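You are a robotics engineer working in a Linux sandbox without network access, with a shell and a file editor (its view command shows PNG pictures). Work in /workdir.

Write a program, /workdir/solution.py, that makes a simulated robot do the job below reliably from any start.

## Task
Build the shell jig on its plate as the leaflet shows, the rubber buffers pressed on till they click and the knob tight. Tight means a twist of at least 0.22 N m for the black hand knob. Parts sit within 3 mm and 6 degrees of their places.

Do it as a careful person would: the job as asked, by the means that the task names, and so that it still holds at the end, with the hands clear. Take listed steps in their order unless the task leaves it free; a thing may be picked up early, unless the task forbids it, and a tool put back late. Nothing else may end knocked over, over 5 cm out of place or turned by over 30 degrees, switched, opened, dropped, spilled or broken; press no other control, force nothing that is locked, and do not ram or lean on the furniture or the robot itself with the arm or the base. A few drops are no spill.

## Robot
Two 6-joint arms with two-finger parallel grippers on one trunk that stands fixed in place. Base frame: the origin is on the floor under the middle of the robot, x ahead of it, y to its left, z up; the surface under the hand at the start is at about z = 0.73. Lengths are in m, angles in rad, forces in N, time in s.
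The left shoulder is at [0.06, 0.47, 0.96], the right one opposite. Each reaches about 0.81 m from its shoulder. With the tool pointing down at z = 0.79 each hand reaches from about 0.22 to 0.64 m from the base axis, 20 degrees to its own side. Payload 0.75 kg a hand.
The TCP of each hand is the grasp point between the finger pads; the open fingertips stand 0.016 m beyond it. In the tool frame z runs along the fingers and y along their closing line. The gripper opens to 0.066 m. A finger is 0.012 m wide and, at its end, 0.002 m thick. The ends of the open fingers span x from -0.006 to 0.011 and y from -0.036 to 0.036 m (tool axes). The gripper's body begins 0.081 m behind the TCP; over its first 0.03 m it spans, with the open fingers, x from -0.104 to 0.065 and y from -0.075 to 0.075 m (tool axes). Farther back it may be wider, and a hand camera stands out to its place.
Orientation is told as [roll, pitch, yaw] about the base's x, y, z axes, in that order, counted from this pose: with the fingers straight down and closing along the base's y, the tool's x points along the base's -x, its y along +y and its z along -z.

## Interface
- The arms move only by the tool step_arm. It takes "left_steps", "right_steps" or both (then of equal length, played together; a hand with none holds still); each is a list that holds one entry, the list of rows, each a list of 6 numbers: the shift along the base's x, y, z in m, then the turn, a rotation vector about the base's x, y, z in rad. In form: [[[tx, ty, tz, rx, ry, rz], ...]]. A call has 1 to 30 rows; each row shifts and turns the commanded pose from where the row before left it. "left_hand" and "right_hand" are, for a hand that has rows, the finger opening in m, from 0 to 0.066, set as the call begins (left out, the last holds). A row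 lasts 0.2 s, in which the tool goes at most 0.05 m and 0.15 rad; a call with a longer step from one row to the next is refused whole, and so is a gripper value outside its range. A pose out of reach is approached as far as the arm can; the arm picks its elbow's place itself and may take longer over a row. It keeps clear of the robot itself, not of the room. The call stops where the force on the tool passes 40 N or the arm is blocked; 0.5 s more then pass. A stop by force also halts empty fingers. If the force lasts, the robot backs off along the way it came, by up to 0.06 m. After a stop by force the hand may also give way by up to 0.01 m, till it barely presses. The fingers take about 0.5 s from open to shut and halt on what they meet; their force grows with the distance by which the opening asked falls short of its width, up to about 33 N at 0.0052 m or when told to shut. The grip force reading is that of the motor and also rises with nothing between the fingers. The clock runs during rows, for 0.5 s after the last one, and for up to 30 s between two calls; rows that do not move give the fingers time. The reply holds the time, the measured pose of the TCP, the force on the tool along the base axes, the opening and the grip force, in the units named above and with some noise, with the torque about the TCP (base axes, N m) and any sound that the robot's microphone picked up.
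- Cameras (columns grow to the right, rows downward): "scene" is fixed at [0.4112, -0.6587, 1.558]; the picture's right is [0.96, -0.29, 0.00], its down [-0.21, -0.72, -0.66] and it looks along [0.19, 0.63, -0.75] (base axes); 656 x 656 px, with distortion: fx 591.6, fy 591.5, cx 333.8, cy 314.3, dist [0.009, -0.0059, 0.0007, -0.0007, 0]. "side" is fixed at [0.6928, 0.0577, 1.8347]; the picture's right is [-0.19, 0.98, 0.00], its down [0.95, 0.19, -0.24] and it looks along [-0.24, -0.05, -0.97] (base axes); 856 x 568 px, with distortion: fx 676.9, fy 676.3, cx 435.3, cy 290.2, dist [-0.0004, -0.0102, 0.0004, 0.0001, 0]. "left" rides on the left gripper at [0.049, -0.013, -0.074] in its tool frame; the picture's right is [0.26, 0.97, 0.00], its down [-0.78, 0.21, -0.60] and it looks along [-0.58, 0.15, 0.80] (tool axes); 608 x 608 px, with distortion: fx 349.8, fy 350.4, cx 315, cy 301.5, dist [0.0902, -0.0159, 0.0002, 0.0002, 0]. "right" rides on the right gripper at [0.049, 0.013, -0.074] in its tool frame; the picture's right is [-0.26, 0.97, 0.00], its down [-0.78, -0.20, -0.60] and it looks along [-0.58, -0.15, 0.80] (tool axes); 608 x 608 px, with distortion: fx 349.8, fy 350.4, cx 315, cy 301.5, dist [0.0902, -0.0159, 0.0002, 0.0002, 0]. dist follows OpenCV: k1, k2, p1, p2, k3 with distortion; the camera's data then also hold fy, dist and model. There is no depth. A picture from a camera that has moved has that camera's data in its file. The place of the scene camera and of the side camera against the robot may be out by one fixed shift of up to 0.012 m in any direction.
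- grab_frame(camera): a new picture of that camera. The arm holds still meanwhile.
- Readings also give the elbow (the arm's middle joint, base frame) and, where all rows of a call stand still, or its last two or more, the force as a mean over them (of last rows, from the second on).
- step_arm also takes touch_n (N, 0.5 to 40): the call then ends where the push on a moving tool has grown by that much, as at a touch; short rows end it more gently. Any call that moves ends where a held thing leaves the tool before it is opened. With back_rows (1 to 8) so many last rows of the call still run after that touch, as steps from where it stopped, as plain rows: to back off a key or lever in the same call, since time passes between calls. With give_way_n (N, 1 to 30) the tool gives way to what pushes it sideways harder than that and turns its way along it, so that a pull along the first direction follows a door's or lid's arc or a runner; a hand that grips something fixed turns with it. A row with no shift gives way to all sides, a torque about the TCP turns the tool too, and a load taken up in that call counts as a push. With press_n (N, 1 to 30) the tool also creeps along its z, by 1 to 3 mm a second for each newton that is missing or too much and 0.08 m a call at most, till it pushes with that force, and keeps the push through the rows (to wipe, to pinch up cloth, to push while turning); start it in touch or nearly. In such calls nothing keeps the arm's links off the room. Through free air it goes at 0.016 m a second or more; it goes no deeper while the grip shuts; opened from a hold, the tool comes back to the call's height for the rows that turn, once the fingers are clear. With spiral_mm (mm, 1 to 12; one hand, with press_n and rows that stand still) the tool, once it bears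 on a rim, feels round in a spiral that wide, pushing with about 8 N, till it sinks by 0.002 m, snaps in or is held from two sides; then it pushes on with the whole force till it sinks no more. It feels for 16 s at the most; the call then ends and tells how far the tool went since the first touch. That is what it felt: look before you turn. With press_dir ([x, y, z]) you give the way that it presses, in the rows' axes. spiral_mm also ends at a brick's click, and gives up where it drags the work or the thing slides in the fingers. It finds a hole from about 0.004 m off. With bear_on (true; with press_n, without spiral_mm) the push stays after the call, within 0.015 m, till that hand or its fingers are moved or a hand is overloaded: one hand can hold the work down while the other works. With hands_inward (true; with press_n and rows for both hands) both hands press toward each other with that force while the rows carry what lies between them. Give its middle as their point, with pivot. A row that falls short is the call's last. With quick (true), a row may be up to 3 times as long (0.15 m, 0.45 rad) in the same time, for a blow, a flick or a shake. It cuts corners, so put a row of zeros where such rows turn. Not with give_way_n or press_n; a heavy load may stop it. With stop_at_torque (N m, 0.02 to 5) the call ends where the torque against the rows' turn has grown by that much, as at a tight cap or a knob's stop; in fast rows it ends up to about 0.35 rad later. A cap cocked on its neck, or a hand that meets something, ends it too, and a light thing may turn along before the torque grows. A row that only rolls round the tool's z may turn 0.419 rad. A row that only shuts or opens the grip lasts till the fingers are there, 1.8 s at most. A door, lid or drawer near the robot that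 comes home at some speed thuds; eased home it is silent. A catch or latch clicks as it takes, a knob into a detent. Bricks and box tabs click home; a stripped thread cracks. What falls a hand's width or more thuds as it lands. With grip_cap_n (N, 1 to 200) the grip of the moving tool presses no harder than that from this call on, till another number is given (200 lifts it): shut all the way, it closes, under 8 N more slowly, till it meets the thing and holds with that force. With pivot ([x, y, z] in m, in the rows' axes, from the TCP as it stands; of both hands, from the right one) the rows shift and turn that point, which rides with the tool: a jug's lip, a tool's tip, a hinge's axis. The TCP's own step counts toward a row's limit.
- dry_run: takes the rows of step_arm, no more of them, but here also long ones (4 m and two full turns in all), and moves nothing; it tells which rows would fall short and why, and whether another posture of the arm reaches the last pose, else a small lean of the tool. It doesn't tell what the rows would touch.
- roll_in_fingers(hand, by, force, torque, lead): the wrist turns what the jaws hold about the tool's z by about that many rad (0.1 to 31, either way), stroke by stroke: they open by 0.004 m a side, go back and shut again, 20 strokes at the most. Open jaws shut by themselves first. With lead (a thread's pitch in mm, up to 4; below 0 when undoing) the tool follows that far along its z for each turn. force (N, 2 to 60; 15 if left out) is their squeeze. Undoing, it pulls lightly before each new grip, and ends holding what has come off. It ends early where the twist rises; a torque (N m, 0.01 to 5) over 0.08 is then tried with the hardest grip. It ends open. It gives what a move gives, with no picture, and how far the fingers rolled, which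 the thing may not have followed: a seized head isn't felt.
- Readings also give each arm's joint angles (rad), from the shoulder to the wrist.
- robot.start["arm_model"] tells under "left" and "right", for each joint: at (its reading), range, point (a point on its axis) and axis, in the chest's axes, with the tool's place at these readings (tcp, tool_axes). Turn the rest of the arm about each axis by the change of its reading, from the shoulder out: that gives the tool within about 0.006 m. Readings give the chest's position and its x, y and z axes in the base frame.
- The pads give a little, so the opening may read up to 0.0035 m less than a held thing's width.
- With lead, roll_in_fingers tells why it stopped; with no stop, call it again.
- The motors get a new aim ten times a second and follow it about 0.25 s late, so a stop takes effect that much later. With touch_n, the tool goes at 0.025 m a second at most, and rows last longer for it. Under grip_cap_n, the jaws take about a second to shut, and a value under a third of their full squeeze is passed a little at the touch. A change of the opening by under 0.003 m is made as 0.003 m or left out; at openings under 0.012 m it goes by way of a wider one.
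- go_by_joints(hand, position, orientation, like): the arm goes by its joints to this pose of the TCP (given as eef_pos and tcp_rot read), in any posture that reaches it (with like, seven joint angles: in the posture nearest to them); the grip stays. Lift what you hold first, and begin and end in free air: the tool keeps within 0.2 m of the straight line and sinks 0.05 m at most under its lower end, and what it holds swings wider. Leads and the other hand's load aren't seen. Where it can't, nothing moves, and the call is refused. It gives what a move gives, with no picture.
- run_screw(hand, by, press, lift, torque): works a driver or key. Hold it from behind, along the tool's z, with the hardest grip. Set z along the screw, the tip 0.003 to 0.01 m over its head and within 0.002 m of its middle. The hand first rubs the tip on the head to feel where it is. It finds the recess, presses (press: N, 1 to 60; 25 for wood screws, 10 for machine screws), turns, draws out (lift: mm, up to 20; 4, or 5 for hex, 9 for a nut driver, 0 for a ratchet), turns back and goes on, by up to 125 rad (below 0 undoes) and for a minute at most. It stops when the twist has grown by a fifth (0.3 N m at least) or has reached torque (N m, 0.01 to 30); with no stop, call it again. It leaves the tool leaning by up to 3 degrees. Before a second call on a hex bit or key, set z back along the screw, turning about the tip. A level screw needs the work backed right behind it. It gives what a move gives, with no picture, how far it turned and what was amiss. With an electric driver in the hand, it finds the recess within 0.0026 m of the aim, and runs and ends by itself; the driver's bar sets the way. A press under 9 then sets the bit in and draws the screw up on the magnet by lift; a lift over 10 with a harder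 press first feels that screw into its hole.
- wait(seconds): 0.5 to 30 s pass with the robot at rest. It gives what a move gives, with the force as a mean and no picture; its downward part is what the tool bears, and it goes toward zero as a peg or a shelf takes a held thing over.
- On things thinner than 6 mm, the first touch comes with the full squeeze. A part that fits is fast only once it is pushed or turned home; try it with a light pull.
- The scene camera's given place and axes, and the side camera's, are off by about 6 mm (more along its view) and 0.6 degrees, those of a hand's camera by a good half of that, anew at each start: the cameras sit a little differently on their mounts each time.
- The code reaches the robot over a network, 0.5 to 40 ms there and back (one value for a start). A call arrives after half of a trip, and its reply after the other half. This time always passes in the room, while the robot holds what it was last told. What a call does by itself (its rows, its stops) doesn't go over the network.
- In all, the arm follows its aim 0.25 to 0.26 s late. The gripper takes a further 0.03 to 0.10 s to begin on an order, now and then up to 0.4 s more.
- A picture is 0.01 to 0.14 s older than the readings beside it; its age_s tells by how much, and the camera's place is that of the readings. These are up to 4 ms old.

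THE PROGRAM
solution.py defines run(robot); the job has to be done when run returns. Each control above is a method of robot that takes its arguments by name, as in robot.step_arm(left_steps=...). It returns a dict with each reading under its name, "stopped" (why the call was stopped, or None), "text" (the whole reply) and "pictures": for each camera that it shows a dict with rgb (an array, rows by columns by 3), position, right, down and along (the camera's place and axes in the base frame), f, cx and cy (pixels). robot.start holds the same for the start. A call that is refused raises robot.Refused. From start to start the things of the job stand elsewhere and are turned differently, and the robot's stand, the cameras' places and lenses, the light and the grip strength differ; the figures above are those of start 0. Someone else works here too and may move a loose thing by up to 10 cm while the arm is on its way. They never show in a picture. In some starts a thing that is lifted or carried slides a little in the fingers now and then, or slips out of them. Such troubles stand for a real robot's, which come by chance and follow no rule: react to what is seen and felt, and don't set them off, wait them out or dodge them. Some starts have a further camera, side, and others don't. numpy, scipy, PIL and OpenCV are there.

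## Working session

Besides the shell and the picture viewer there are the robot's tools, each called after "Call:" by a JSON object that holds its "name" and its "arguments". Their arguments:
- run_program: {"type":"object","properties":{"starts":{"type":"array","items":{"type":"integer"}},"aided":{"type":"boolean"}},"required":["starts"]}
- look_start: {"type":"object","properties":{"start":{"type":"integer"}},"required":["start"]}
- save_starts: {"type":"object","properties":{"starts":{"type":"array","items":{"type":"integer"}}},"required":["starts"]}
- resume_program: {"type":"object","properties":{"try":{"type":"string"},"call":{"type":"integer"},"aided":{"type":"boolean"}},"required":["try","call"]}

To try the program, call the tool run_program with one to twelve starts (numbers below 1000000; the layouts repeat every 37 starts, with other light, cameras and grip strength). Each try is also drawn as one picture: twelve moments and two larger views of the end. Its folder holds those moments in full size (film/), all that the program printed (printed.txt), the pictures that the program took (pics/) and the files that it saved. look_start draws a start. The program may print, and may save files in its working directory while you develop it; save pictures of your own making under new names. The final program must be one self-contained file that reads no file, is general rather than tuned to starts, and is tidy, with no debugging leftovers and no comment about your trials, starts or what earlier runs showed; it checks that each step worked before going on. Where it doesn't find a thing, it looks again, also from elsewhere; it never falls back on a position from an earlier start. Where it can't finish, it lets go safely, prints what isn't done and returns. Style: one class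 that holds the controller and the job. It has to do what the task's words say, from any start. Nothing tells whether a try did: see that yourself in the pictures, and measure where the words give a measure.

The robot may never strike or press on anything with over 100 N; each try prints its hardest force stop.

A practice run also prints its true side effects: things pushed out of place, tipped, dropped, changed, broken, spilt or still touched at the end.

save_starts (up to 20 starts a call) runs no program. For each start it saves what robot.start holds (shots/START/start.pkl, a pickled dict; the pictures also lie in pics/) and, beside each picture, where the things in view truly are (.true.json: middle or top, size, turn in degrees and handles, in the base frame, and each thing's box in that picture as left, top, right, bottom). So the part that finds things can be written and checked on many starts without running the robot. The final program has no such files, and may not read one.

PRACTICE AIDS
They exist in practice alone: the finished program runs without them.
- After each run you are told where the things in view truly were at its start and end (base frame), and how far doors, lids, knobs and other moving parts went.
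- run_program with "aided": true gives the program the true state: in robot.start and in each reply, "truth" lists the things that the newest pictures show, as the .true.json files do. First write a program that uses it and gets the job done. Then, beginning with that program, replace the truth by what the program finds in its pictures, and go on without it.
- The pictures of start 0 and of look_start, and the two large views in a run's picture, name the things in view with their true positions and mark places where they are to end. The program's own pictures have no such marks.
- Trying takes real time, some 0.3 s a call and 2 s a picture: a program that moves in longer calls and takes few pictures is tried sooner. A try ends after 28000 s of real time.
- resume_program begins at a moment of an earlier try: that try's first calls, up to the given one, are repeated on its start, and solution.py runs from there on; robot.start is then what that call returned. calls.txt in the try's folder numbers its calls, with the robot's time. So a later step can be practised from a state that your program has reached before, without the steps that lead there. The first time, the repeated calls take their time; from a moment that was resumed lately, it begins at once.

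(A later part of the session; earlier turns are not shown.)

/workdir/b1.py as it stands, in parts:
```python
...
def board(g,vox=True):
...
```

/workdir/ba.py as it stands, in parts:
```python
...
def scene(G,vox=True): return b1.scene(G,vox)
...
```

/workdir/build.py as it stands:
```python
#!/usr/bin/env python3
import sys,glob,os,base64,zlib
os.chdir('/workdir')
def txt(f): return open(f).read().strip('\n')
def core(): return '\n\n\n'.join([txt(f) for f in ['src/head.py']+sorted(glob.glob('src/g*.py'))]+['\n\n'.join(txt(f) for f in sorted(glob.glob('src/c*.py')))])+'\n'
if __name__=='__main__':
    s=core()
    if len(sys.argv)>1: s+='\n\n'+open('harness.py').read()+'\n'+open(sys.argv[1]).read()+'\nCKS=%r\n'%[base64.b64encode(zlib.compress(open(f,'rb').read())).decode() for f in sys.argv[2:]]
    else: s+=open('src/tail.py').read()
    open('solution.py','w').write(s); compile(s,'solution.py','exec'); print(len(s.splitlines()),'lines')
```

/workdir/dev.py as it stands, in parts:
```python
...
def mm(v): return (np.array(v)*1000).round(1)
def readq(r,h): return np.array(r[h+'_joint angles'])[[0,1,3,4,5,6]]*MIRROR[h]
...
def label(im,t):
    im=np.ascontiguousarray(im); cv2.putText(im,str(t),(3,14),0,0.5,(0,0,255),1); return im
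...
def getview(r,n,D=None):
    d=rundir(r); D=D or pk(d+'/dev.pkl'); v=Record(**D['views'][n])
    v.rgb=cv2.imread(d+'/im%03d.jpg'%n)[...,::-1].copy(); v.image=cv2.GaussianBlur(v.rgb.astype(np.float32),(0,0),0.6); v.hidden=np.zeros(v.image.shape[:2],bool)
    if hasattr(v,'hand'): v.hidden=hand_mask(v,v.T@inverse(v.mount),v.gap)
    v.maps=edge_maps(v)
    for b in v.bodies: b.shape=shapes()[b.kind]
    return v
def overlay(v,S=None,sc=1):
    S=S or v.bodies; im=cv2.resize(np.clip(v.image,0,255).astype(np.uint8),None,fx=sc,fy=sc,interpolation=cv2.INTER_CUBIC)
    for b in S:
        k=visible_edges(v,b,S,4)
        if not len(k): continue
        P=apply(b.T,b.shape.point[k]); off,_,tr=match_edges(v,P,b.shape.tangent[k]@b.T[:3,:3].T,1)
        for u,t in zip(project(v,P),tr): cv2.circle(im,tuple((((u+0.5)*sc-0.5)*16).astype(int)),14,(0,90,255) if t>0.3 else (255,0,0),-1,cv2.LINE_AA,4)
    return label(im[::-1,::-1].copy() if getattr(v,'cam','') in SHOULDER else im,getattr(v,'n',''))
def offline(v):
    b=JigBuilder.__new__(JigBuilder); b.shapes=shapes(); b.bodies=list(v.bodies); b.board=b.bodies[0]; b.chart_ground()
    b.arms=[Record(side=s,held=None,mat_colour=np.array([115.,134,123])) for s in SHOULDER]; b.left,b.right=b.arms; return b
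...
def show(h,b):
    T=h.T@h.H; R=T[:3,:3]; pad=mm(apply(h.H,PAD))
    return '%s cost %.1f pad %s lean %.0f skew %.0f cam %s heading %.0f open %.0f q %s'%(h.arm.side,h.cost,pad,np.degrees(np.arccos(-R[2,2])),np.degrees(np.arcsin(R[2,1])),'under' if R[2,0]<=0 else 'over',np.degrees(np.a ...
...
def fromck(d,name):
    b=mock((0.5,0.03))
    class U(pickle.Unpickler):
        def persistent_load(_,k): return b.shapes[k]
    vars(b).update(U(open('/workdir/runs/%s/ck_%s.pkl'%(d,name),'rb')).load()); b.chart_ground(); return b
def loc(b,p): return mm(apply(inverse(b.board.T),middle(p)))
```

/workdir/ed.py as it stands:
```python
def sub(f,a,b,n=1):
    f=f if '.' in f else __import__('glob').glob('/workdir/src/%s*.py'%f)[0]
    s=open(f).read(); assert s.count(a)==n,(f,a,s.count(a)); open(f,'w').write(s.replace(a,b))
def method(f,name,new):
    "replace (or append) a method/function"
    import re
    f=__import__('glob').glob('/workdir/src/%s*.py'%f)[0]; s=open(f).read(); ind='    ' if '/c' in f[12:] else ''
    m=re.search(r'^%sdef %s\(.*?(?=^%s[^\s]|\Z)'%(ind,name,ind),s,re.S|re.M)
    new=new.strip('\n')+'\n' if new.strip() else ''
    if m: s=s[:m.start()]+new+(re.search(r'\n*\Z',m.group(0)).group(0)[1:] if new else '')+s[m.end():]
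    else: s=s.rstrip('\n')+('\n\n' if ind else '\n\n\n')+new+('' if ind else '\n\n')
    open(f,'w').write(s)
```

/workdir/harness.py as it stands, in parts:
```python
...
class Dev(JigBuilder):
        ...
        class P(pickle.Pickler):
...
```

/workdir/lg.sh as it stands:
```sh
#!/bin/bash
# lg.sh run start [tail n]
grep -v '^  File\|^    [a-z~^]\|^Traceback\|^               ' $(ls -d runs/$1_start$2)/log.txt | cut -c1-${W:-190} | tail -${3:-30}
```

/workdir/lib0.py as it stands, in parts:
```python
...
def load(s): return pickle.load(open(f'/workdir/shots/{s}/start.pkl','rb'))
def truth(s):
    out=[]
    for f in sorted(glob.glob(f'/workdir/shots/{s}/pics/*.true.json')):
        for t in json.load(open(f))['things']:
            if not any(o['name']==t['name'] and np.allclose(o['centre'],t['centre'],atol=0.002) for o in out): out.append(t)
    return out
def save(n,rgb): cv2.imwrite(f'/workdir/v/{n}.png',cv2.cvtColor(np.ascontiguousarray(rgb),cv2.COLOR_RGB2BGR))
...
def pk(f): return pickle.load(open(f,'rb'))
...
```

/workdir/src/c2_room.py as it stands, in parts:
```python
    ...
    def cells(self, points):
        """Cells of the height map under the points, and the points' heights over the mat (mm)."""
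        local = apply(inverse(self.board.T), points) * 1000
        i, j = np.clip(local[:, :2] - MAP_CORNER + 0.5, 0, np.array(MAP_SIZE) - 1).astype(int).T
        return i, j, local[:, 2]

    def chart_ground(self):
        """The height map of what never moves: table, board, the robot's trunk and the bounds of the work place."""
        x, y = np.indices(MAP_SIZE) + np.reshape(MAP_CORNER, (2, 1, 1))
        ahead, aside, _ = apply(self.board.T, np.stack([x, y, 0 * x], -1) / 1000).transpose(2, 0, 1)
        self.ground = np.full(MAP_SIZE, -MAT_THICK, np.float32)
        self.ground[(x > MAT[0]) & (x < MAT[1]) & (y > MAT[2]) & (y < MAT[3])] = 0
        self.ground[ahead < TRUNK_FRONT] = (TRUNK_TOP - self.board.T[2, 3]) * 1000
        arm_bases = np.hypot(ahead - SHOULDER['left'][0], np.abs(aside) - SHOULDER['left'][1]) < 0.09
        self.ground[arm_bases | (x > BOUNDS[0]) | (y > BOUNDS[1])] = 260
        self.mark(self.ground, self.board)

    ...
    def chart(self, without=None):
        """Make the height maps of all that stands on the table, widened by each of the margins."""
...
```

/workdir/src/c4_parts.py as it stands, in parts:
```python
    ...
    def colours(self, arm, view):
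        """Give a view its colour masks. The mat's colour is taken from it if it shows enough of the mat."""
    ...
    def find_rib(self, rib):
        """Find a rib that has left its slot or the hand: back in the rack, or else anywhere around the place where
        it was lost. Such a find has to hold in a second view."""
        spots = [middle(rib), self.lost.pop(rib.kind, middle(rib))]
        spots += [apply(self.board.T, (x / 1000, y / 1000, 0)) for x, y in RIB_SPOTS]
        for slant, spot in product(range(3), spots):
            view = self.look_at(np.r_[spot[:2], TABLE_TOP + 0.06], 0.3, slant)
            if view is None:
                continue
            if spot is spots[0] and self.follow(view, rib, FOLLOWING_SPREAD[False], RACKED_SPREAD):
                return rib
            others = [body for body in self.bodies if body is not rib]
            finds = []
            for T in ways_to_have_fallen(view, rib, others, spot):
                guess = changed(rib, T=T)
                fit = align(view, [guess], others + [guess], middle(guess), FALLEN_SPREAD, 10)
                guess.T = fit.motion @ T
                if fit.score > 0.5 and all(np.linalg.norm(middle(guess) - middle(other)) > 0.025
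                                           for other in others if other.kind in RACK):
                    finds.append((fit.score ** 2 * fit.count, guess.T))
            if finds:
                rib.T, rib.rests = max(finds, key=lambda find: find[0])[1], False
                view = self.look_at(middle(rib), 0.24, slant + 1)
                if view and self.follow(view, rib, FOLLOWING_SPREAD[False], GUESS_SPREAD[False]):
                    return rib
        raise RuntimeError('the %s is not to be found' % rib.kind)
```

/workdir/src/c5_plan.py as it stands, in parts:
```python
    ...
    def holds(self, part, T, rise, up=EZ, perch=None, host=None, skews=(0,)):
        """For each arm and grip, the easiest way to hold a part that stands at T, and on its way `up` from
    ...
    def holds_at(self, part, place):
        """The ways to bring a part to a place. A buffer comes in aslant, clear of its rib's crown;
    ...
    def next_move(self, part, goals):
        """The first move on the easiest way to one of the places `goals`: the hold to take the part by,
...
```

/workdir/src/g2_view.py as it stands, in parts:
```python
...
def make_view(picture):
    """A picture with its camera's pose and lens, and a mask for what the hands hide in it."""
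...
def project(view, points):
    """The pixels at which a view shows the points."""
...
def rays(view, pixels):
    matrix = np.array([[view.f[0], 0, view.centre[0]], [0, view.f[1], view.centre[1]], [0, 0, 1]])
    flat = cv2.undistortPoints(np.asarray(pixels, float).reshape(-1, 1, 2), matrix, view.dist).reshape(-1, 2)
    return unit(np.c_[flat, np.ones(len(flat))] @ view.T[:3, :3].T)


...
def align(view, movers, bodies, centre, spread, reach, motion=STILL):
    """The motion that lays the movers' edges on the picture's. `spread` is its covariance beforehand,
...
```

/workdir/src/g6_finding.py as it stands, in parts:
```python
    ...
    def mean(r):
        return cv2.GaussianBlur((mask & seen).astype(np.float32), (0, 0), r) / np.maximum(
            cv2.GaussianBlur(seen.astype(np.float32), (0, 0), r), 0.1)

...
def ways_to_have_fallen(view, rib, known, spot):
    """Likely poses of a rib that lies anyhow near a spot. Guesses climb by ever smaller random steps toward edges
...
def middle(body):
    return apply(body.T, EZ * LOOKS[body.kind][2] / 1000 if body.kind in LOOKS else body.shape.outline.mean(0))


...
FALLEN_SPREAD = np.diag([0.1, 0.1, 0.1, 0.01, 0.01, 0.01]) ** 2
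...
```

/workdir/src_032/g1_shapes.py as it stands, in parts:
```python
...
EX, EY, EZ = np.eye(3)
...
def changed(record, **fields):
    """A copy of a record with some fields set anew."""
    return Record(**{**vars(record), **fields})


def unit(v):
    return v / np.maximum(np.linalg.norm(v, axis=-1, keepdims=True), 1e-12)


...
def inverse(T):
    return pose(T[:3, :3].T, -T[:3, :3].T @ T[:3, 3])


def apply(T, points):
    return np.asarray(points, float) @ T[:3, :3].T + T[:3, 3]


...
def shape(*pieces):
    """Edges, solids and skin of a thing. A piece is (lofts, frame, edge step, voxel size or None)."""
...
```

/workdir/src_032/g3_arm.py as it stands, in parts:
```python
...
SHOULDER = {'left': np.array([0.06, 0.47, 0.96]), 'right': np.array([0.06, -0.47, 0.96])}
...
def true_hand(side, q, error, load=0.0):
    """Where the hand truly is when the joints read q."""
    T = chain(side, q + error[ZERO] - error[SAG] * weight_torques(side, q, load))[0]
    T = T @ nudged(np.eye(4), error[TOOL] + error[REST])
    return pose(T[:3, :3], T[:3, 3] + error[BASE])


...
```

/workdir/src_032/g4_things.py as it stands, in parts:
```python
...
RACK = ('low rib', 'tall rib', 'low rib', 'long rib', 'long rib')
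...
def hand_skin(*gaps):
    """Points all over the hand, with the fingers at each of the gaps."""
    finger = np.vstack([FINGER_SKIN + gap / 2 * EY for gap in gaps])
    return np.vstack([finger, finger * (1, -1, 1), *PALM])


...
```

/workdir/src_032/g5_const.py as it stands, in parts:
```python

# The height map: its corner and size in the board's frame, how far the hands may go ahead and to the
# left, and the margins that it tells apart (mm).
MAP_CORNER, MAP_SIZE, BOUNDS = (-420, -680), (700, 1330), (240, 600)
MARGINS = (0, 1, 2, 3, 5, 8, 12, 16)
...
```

```bash
cd /workdir && W=170 ./lg.sh 033 198 400 | sed -n '/TEST DROP/,$p' | grep -v arrive | head -40; ls runs/033_start198 runs/033_start195 | grep -v '^im'
```

```text
[102 620s] *** TEST DROP 19 34 low rib [35.0 84.4 266.6] tilt 4
[102 620s] !!! TROUBLE test drop ['fill', 'fill', 'bring', 'insert', 'put', 'hover', 'hover', 'travel', 'drive']
[107 625s] recovered
[107 625s] === PLACE 3 low rib
[111 635s] look left im 18 score 0.68 corr [0.0 1.4 -1.3 0.1 -0.2 0.0]
[111 638s]   follow False [0.0 0.0 0.0 0.0 0.0 0.0] low rib [-9.7 216.0 58.3] tilt 0 TRUE [-10.0 302.0 58.0] tilt 0
[113 674s] look left im 19 score 0.68 corr [0.0 1.7 -0.7 0.4 -0.1 0.4]
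[115 703s] look left im 20 score 0.70 corr [-0.5 0.8 -0.2 0.6 0.3 0.7]
[117 744s] look left im 21 score 0.69 corr [1.4 0.7 -0.6 0.2 0.2 0.0]
[120 778s] look right im 22 score 0.73 corr [0.9 1.9 0.7 0.8 -1.1 -0.5]
[123 825s] look left im 23 score 0.73 corr [2.1 1.3 0.9 0.3 -1.0 0.2]
[123 833s]   follow True [107.8 167.3 61.7 -5.5 -12.5 7.2] low rib [-4.2 4.9 70.3] tilt 18 TRUE [43.0 131.0 66.0] tilt 39
[123 833s] *** FOUND low rib [-4.2 4.9 70.3] tilt 18 normal [-0.06  1.    0.06] crown [ 0.3  -0.04  0.95] TRUE [43.0 131.0 66.0] tilt 39
[123 833s] CHECKPOINT f123
[123 846s] !!! TROUBLE there is no way to get at the low rib ['fill', 'fill', 'bring', 'carry', 'next_move', 'next_move']
[125 857s] recovered
[125 857s] === PLACE 3 low rib
[127 875s] look left im 24 score 0.70 corr [1.1 0.6 -0.9 0.2 -0.5 0.7]
[127 885s]   follow True [56.1 -32.7 -38.3 1.6 0.2 0.2] low rib [-4.6 1.4 70.8] tilt 16 TRUE [43.0 131.0 66.0] tilt 39
[127 885s] *** FOUND low rib [-4.6 1.4 70.8] tilt 16 normal [-0.02  0.99  0.11] crown [ 0.27 -0.1   0.96] TRUE [43.0 131.0 66.0] tilt 39
[127 885s] CHECKPOINT f127
[127 893s] !!! TROUBLE there is no way to get at the low rib ['fill', 'fill', 'bring', 'carry', 'next_move', 'next_move']
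[129 902s] recovered
[129 902s] === PLACE 3 low rib
[131 915s] look left im 25 score 0.70 corr [-0.3 0.7 0.2 0.0 -0.4 0.3]
[131 921s]   follow True [1.3 -2.6 -11.9 0.3 -0.7 0.3] low rib [-4.5 0.4 71.1] tilt 16 TRUE [43.0 131.0 66.0] tilt 39
[131 921s] *** FOUND low rib [-4.5 0.4 71.1] tilt 16 normal [-0.01  0.99  0.11] crown [ 0.26 -0.1   0.96] TRUE [43.0 131.0 66.0] tilt 39
[131 921s] CHECKPOINT f131
[131 930s] !!! TROUBLE there is no way to get at the low rib ['fill', 'fill', 'bring', 'carry', 'next_move', 'next_move']
[133 942s] recovered
[133 942s] === PLACE 3 low rib
[135 954s] look left im 26 score 0.70 corr [0.9 0.8 -0.0 0.1 -0.0 0.3]
[135 961s]   follow True [-3.3 6.0 -10.4 -0.1 -0.7 0.4] low rib [-4.3 -0.3 71.4] tilt 17 TRUE [43.0 131.0 66.0] tilt 39
[135 961s] *** FOUND low rib [-4.3 -0.3 71.4] tilt 17 normal [-0.    0.99  0.11] crown [ 0.27 -0.1   0.96] TRUE [43.0 131.0 66.0] tilt 39
[135 961s] CHECKPOINT f135
[135 967s] !!! TROUBLE there is no way to get at the low rib ['fill', 'fill', 'bring', 'carry', 'next_move', 'next_move']
[137 977s] recovered
         ~~~~^^^
RuntimeError: there is no way to get at the low rib
runs/033_start195:
calls.txt
ck_f111.pkl
ck_f115.pkl
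ck_f119.pkl
ck_f123.pkl
ck_p0.pkl
ck_p1.pkl
dev.pkl
film
film.png
log.txt
pics
printed.txt
solution.py

runs/033_start198:
calls.txt
ck_f123.pkl
ck_f127.pkl
ck_f131.pkl
ck_f135.pkl
ck_p0.pkl
ck_p1.pkl
ck_p2.pkl
dev.pkl
film
film.png
log.txt
pics
printed.txt
solution.py
```

```bash
cd /workdir && cat > t.py <<'EOF'
from dev import *
d='/workdir/runs/033_start198'; D=pk(d+'/dev.pkl')
ims=[overlay(getview(d,n,D)) for n in (18,19,20,21,22,23)]
save(np.vstack([np.hstack(ims[:3]),np.hstack(ims[3:])]),'v/a.png') if False else cv2.imwrite('v/a.png',np.vstack([np.hstack(ims[:3]),np.hstack(ims[3:])])[...,::-1])
EOF
python3 t.py
```

```text
(no output)
```

View /workdir/v/a.png

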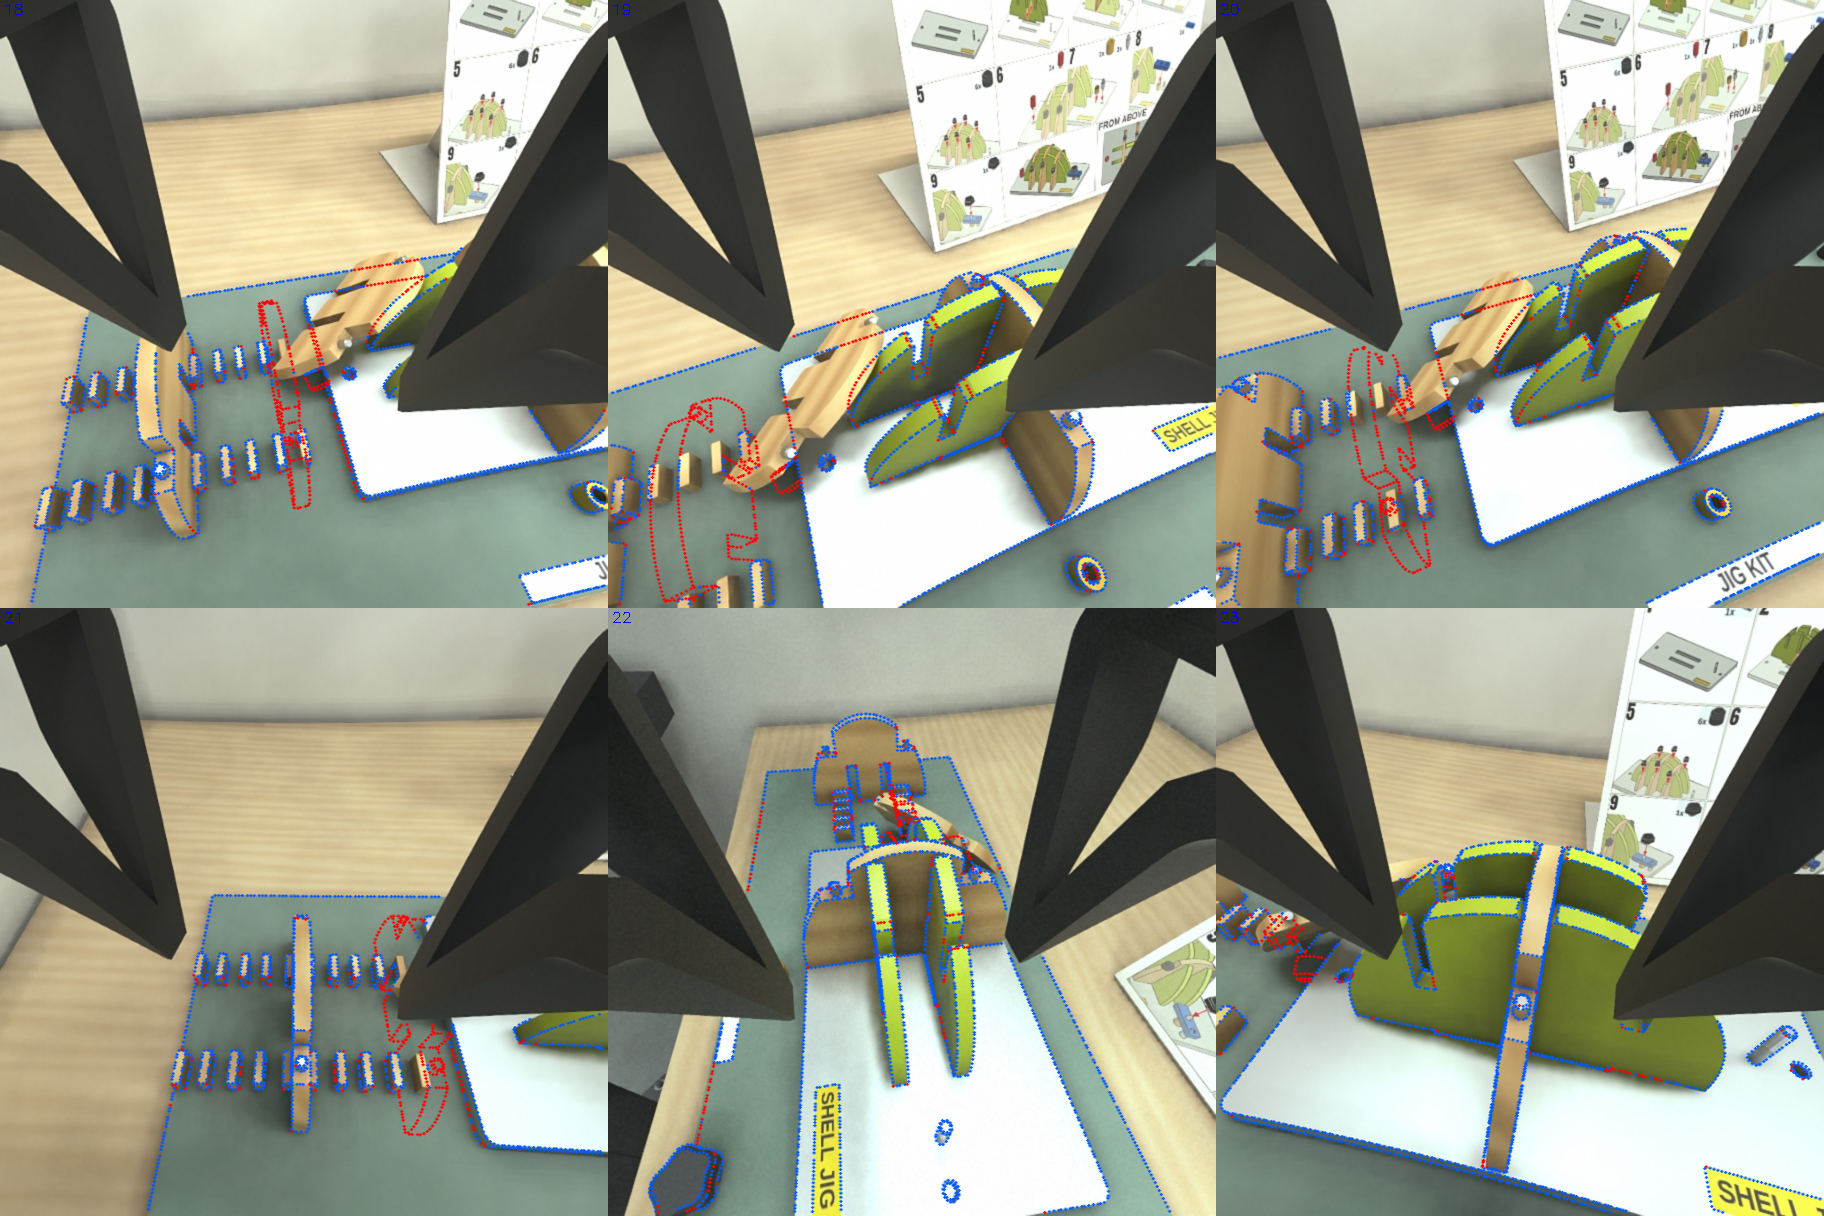

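```bash
cd /workdir && cat > t.py <<'EOF'
from dev import *
d='/workdir/runs/033_start198'; D=pk(d+'/dev.pkl')
for n in (18,19,20,22):
    v=getview(d,n,D); b=offline(v); b.colours(b.left,v)
    rib=next(x for x in b.bodies if x.kind=='low rib' and not x.placed)
    others=[x for x in b.bodies if x is not rib]
    b.chart(without=rib)
    for spot in ([apply(b.board.T,(0.035,0.084,0))] if n!=22 else [apply(b.board.T,(0,-0.06,0))]):
        t=time.time(); out=[]
        for T in ways_to_have_fallen(v,rib,others,spot):
            g=changed(rib,T=T); fit=align(v,[g],others+[g],middle(g),FALLEN_SPREAD,10); g.T=fit.motion@T
            i,j,z=b.cells(apply(g.T,g.shape.outline)); sunk=(b.map[i,j,0]>z+3).mean()
            out.append((round(fit.score,2),fit.count,round(sunk,2),loc(b,g).tolist(),g.T[:3,1].round(2).tolist()))
        print(n,time.time()-t); [print('  ',o) for o in sorted(out,reverse=True)[:5]]
    if n==19: cv2.imwrite('v/a.png',np.hstack([v.rgb[...,::-1],np.dstack([v.masks['wood']*255]*3).astype(np.uint8)]))
EOF
python3 t.py
```

```text
18 7.660486698150635
   (np.float64(0.33), 272, np.float64(0.16), [63.0, 114.8, 36.1], [-0.48, -0.52, -0.7])
   (np.float64(0.32), 213, np.float64(0.27), [65.1, 113.7, 30.0], [-0.42, -0.63, -0.65])
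   (np.float64(0.27), 342, np.float64(0.02), [52.0, 128.5, 53.4], [-0.42, -0.52, -0.75])
   (np.float64(0.25), 197, np.float64(0.1), [94.6, 78.1, 46.0], [-0.33, -0.64, -0.7])
   (np.float64(0.24), 304, np.float64(0.06), [74.6, 82.4, 59.0], [-0.33, -0.43, -0.84])
19 7.7666425704956055
   (np.float64(0.29), 322, np.float64(0.0), [170.6, 82.8, 93.0], [0.79, 0.07, -0.61])
   (np.float64(0.28), 341, np.float64(0.0), [156.3, 90.8, 107.9], [0.66, -0.44, -0.6])
   (np.float64(0.27), 330, np.float64(0.58), [256.3, 71.7, 64.9], [0.49, -0.04, -0.87])
   (np.float64(0.25), 372, np.float64(0.07), [176.1, 85.8, 94.9], [0.62, -0.39, -0.68])
   (np.float64(0.24), 391, np.float64(0.0), [147.4, 92.6, 120.1], [0.4, -0.66, -0.64])
20 7.377270698547363
   (np.float64(0.31), 411, np.float64(0.0), [135.5, 118.3, 126.6], [0.37, -0.04, -0.93])
   (np.float64(0.28), 359, np.float64(0.0), [162.9, 102.3, 91.8], [0.75, -0.33, -0.57])
   (np.float64(0.27), 459, np.float64(0.0), [65.6, 124.1, 147.3], [0.64, 0.21, -0.74])
   (np.float64(0.27), 443, np.float64(0.0), [58.6, 115.9, 133.9], [-0.13, -0.11, -0.99])
   (np.float64(0.27), 434, np.float64(0.0), [136.8, 110.0, 106.9], [0.95, -0.22, -0.22])
22 7.842771053314209
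   (np.float64(0.56), 112, np.float64(0.33), [-5.0, 39.7, 39.2], [0.01, 0.49, -0.87])
   (np.float64(0.55), 104, np.float64(0.44), [-7.2, 9.7, 68.2], [-0.14, 0.97, -0.19])
   (np.float64(0.55), 8, np.float64(0.22), [-8.2, 57.5, 41.2], [0.18, -0.18, -0.97])
   (np.float64(0.45), 232, np.float64(0.19), [-0.8, -2.8, 89.7], [-0.08, 0.07, -0.99])
   (np.float64(0.42), 278, np.float64(0.23), [2.0, -20.3, 108.8], [0.05, -0.07, -1.0])
```

```bash
cd /workdir; python3 - <<'EOF'
import json,glob
for s in (0,1,10,19,20,27):
    f=sorted(glob.glob('shots/%d/pics/*scene*.true.json'%s))
    if f:
        t=json.load(open(f[0])); t=t if isinstance(t,list) else t.get('things',t)
        print(s,sorted({x['name'] for x in t}))
EOF
python3 - <<'EOF'
import cv2,numpy as np,glob
ims=[]
for s in range(37):
    f=glob.glob('/workdir/shots/%d/pics/*scene.png'%s)
    if f: ims.append(cv2.resize(cv2.imread(f[0]),(220,220)))
ims+= [ims[0]*0]*(40-len(ims))
cv2.imwrite('/workdir/v/a.png',np.vstack([np.hstack(ims[k:k+8]) for k in range(0,40,8)]))
EOF
```

```text
0 ['black hand knob', 'brass sleeve', 'clamp strap', 'heel pin', 'long rib', 'low cross rib', 'rubber buffer', 'stop post', 'tall cross rib']
1 ['black hand knob', 'brass sleeve', 'clamp strap', 'heel pin', 'long rib', 'low cross rib', 'rubber buffer', 'stop post', 'tall cross rib']
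10 ['black hand knob', 'brass sleeve', 'clamp strap', 'heel pin', 'long rib', 'low cross rib', 'rubber buffer', 'stop post', 'tall cross rib']
19 ['black hand knob', 'brass sleeve', 'clamp strap', 'heel pin', 'long rib', 'low cross rib', 'rubber buffer', 'stop post', 'tall cross rib']
20 ['black hand knob', 'brass sleeve', 'clamp strap', 'heel pin', 'long rib', 'low cross rib', 'rubber buffer', 'stop post', 'tall cross rib']
27 ['black hand knob', 'brass sleeve', 'clamp strap', 'heel pin', 'long rib', 'low cross rib', 'rubber buffer', 'stop post', 'tall cross rib']
```

View /workdir/v/a.png

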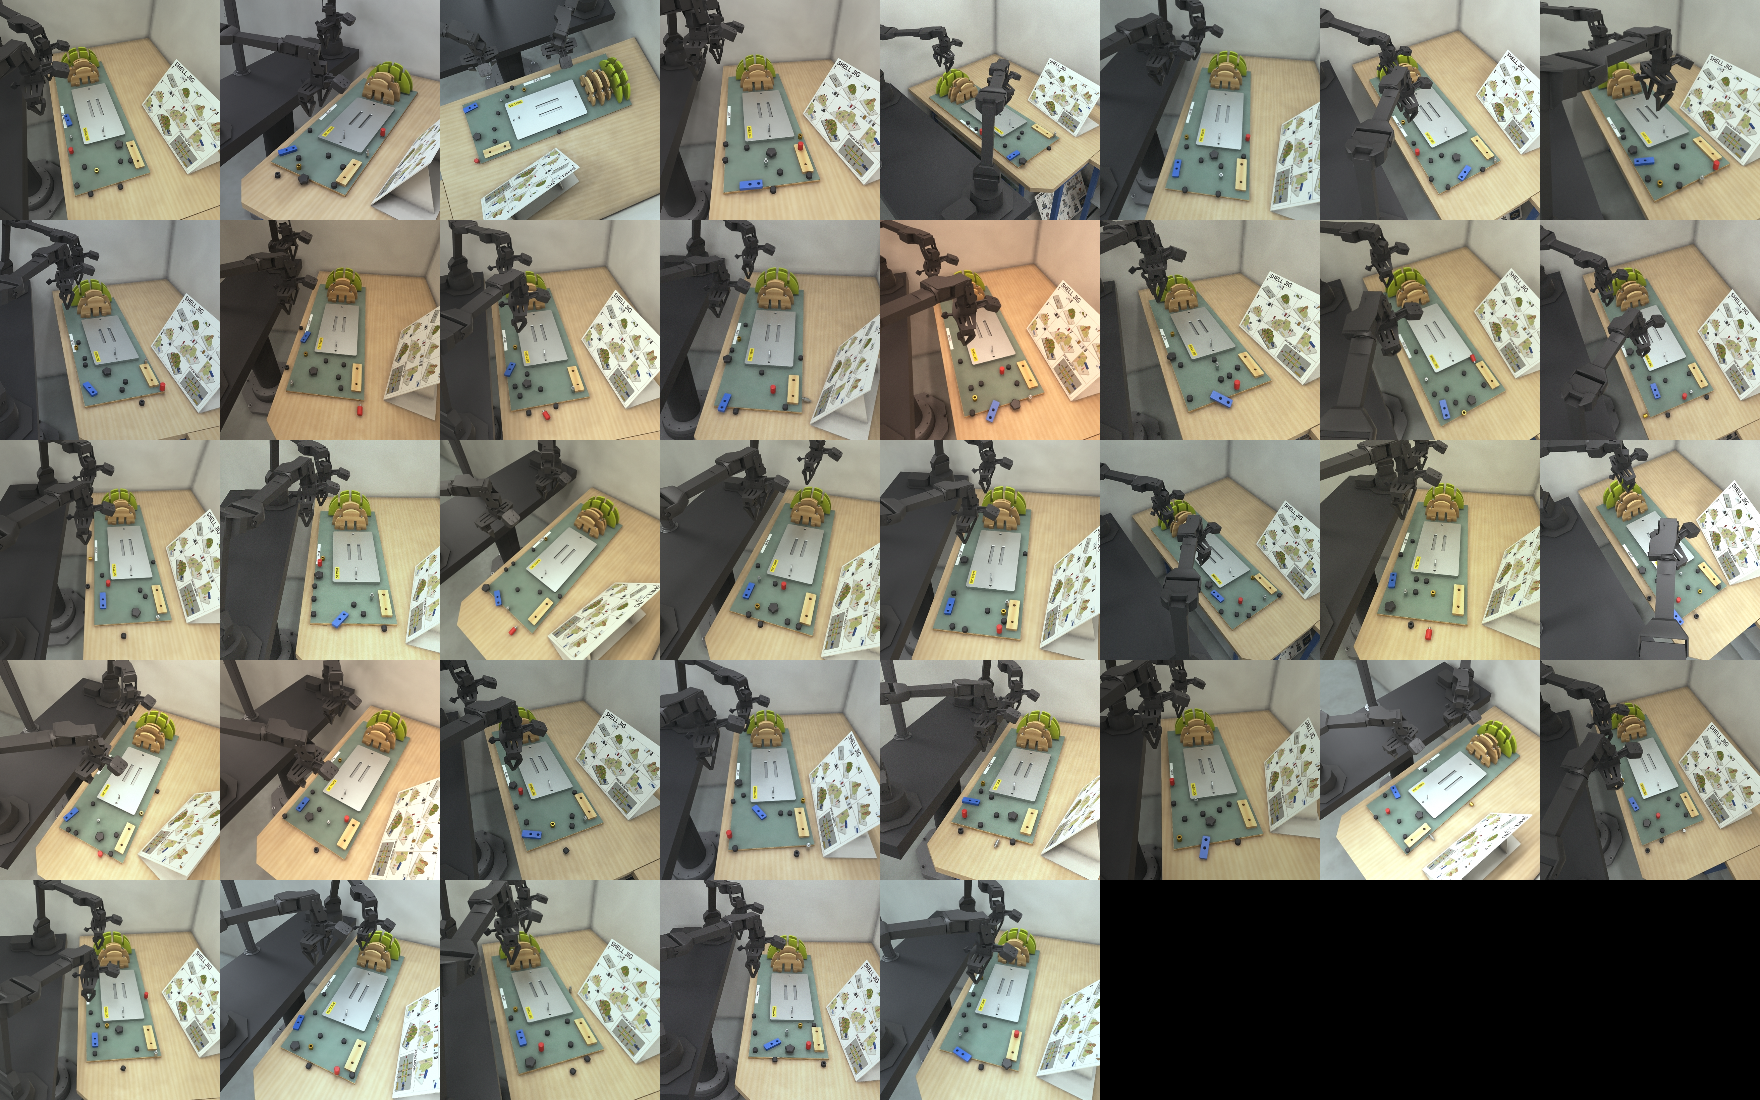

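```bash
cd /workdir && python3 - <<'EOF'
from ed import *
sub('g5','''# The height map: its corner and size in the board's frame, how far the hands may go ahead and to the
# left, and the margins that it tells apart (mm).
MAP_CORNER, MAP_SIZE, BOUNDS = (-420, -680), (700, 1330), (240, 600)''','''# The height map: its corner and size in the board's frame, how far the hands may go ahead and to the
# left, the near left corner of the room that the leaflet takes, and the margins that it tells apart (mm).
MAP_CORNER, MAP_SIZE, BOUNDS, LEAFLET = (-420, -680), (800, 1330), (370, 600), (240, 140)''')
sub('c2','''        self.ground[arm_bases | (x > BOUNDS[0]) | (y > BOUNDS[1])] = 260''','''        self.ground[arm_bases | (x > BOUNDS[0]) | (y > BOUNDS[1]) | (x > LEAFLET[0]) & (y < LEAFLET[1])] = 260''')
sub('c4','''            others = [body for body in self.bodies if body is not rib]
            finds = []
''','''            others, finds = [body for body in self.bodies if body is not rib], []
            self.chart(without=rib)
''')
sub('c4','''                if fit.score > 0.5 and all(np.linalg.norm(middle(guess) - middle(other)) > 0.025
                                           for other in others if other.kind in RACK):
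''','''                i, j, z = self.cells(apply(guess.T, rib.shape.outline))
                if fit.score > 0.5 and fit.count > 60 and (self.map[i, j, 0] > z + 3).mean() < 0.12:
''')
EOF
cat > t.py <<'EOF'
from dev import *
d='/workdir/runs/033_start198'; D=pk(d+'/dev.pkl')
v=getview(d,19,D); b=offline(v)
for px in ((935-608,250),(878-608,175)):
    p=np.array([607-px[0],607-px[1]]); r=rays(v,p)[0]; e=v.T[:3,3]; print('leaflet corner',mm(apply(inverse(b.board.T),e+r*(0.73-e[2])/r[2])))
for run,ck,kind,k in (('033_start195','f111','tall rib',2),('033_start202','f72','long rib',1)):
    b=fromck(run,ck); rib=next(x for x in b.bodies if x.kind==kind and not x.placed); print(loc(b,rib))
    t=time.time()
    try:
        take,pl,put=b.next_move(rib,[(b.places[k],b.holds_at(rib,b.places[k]))]); print(time.time()-t,show(take,b),'\n',show(put,b),mm(pl.T[:3,3]),pl.T[:3,2].round(2))
    except Exception as e: print(e,time.time()-t, len(b.holds(rib,rib.T,0.04)))
EOF
python3 t.py
```

```text
leaflet corner [210.9 -47.8 -12. ]
leaflet corner [396.2 -32.2 -12. ]
[203.1 219.7  63. ]
there is no way to get at the tall rib 8.415647983551025 0
[347.8 320.8  -5.3]
there is no way to get at the long rib 8.36102819442749 0
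```

```bash
cd /workdir && python3 - <<'EOF'
from ed import *
sub('g5','''# The height map: its corner and size in the board's frame, how far the hands may go ahead and to the
# left, the near left corner of the room that the leaflet takes, and the margins that it tells apart (mm).
MAP_CORNER, MAP_SIZE, BOUNDS, LEAFLET = (-420, -680), (800, 1330), (370, 600), (240, 140)''','''# The height map: its corner and size in the board's frame, how far the hands may go ahead and to the
# left, and the margins that it tells apart (mm).
MAP_CORNER, MAP_SIZE, BOUNDS = (-420, -680), (700, 1330), (240, 600)''')
sub('c2','''        self.ground[arm_bases | (x > BOUNDS[0]) | (y > BOUNDS[1]) | (x > LEAFLET[0]) & (y < LEAFLET[1])] = 260''','''        self.ground[arm_bases | (x > BOUNDS[0]) | (y > BOUNDS[1])] = 260''')
EOF
cat > t.py <<'EOF'
from dev import *
# leaflet foot in the board frame, over layouts: white pixels projected on the table; nearest x
import json
for s in range(0,37):
    st=load(s); v=make_view(st['pictures']['scene'])
    t=truth(s) if False else json.load(open(sorted(glob.glob('shots/%d/pics/*scene*.true.json'%s))[0]))
    t=t if isinstance(t,list) else t.get('things',t)
    c=[x for x in t if x['name']=='tall cross rib']
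    if not c: continue
    O=np.array([c[0]['centre'][0]+0.01,c[0]['centre'][1]-0.259,0.73])
    x,y=np.meshgrid(np.arange(-200,500,3),np.arange(-600,400,4),indexing='ij')
    uv=project(v,O+np.stack([x,y,0*x],-1)/1000).astype(np.float32)
    im=cv2.remap(v.image,uv[...,0],uv[...,1],cv2.INTER_LINEAR).astype(np.uint8).copy()
    cv2.line(im,(0,(240+200)//3),(250,(240+200)//3),(255,0,0),1)
    globals().setdefault('ims',[]).append(label(im,s))
ims+= [ims[0]*0]*(40-len(ims))
cv2.imwrite('/workdir/v/a.png',np.vstack([np.hstack(ims[k:k+8]) for k in range(0,40,8)])[...,::-1])
EOF
python3 t.py
```

```text
(no output)
```

View /workdir/v/a.png

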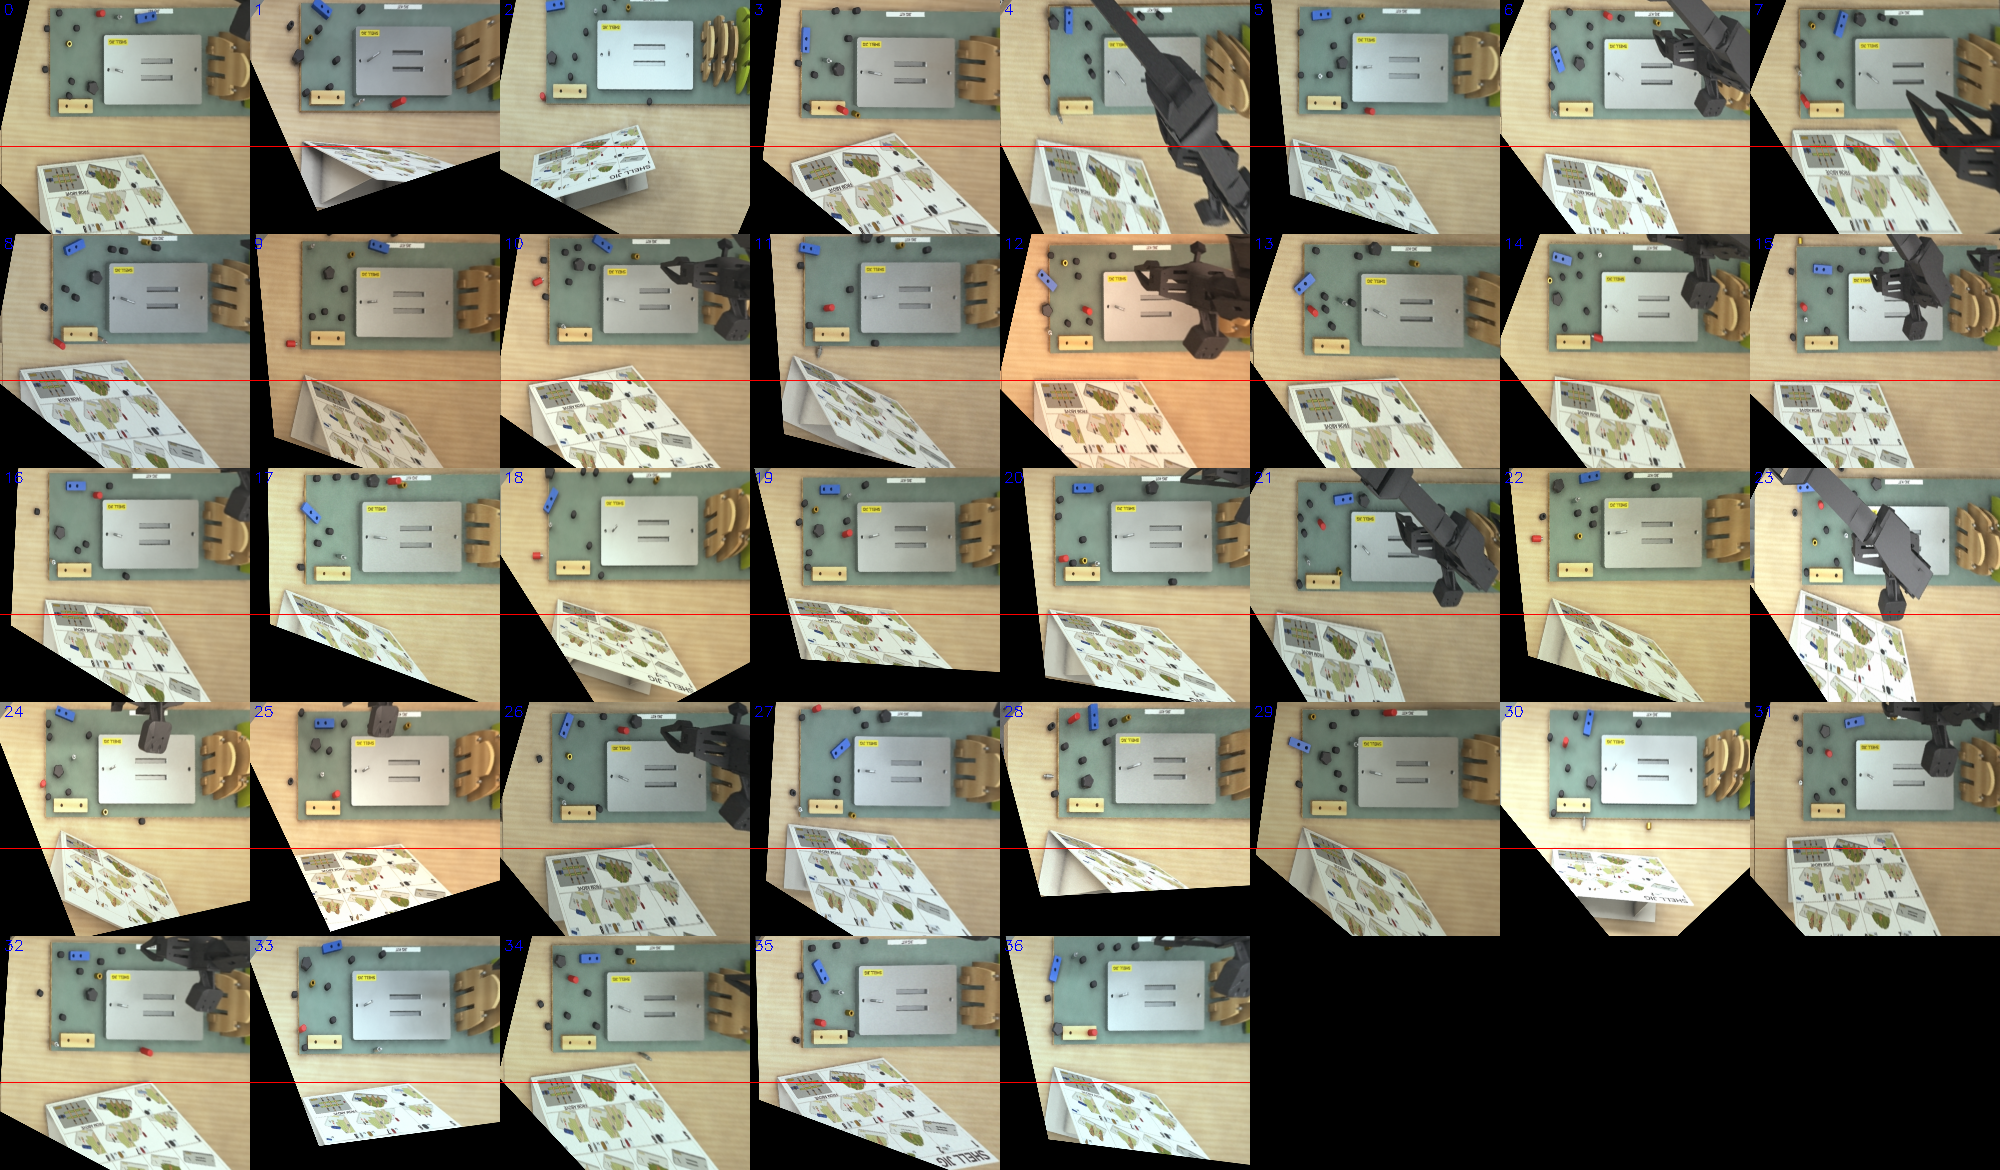

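```bash
cd /workdir && python3 - <<'EOF'
import cv2,numpy as np,glob
ims=[cv2.imread(glob.glob('/workdir/shots/%d/pics/*scene.png'%s)[0]) for s in (2,27)]
h=max(i.shape[0] for i in ims); print([i.shape for i in ims])
cv2.imwrite('/workdir/v/a.png',np.hstack([np.pad(i,((0,h-i.shape[0]),(0,0),(0,0))) for i in ims]))
EOF
```

```text
[(656, 656, 3), (656, 656, 3)]
```

View /workdir/v/a.png

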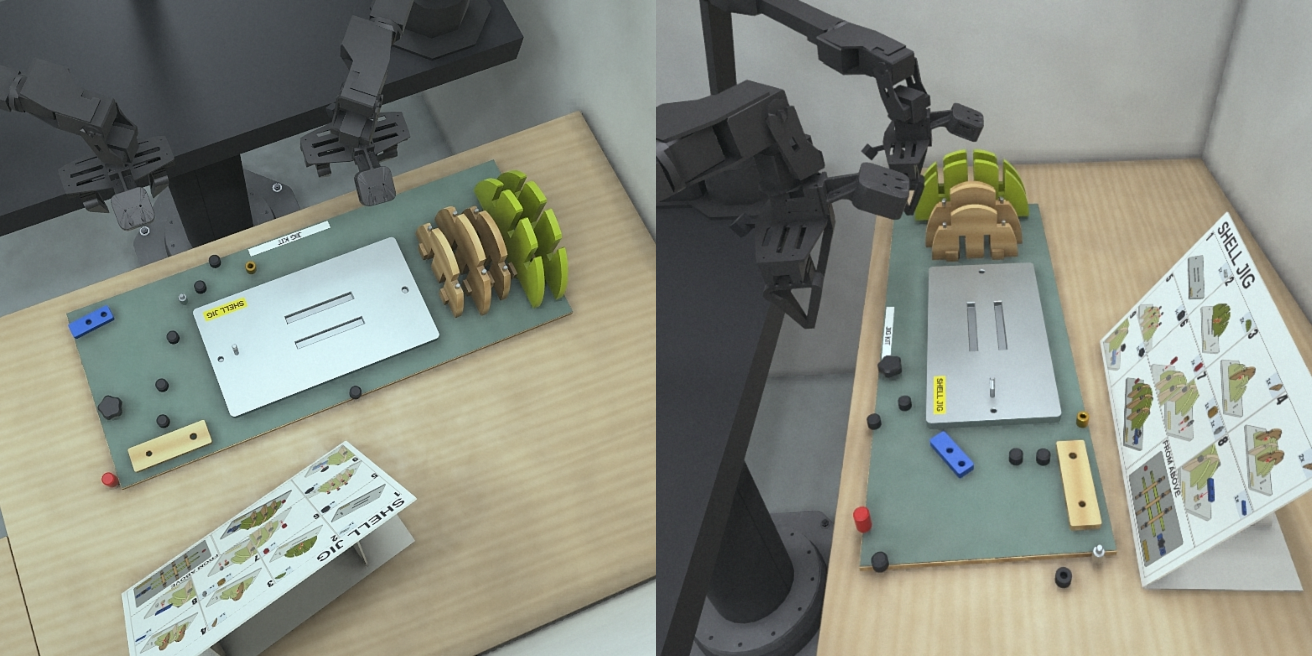

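```bash
cd /workdir && cat > t.py <<'EOF'
from dev import *
import json,os
from scipy.optimize import least_squares
def origin(s):
    t=json.load(open(sorted(glob.glob('shots/%d/pics/*scene*.true.json'%s))[0])); t=t if isinstance(t,list) else t.get('things',t)
    c=[x for x in t if x['name']=='tall cross rib'][0]
    return np.array([c['centre'][0]+0.01,c['centre'][1]-0.259,0.742])
for s,fl,fr,tl in ((2,(346,441),(121,594),(416,497)),(27,(1100-656,342),(1143-656,586),(1227-656,212))):
    v=make_view(load(s)['pictures']['scene']); e=v.T[:3,3]; O=origin(s)
    a,b=[e+r*(0.73-e[2])/r[2] for r in rays(v,np.array([fl,fr]))]
    back=unit(np.cross(a-b,EZ))
    f=least_squares(lambda p:project(v,(a+p[0]*EZ+p[1]*back)[None])[0]-tl,[0.2,0.1]).x
    print(s,mm(a-O),mm(b-O),f,np.degrees(np.arctan2(f[1],f[0])))
# worst approach of a hand in earlier runs: x - 0.5 z for y<-20
for d in sorted(glob.glob('runs/03[012]_start*')+glob.glob('runs/029_*')):
    if not os.path.exists(d+'/dev.pkl'): continue
    s=int(d.split('start')[1]); O=origin(s%37); D=pk(d+'/dev.pkl'); worst=(-1,)
    for n,(name,k,r) in enumerate(D['log']):
        for i,h in enumerate(SHOULDER):
            T=true_hand(h,readq(r,h),D['errors'][i],0); P=(apply(T,hand_skin(r[h+'_finger_gap']))-O)*1000; P=P[P[:,1]<0]
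            if len(P):
                m=P[:,0]-0.42*(P[:,2]+12); j=m.argmax()
                if m[j]>worst[0]: worst=(round(m[j]),n,h,P[j].round().tolist())
    print(d,s%37,worst)
EOF
timeout 500 python3 t.py
```

```text
2 [174.8 -49.9 -12. ] [ 265.3 -465.4  -12. ] [0.2711602  0.15442526] 29.66143730690065
27 [199.4 -32.4 -12. ] [ 166.1 -448.2  -12. ] [0.26379737 0.14866292] 29.403418516381876Traceback (most recent call last):
  File "/workdir/t.py", line 20, in <module>
    T=true_hand(h,readq(r,h),D['errors'][i],0); P=(apply(T,hand_skin(r[h+'_finger_gap']))-O)*1000; P=P[P[:,1]<0]
                  ~~~~~^^^^^
  File "/workdir/dev.py", line 7, in readq
    def readq(r,h): return np.array(r[h+'_joint angles'])[[0,1,3,4,5,6]]*MIRROR[h]
                                    ~^^^^^^^^^^^^^^^^^^^
KeyError: 'left_joint angles'
```

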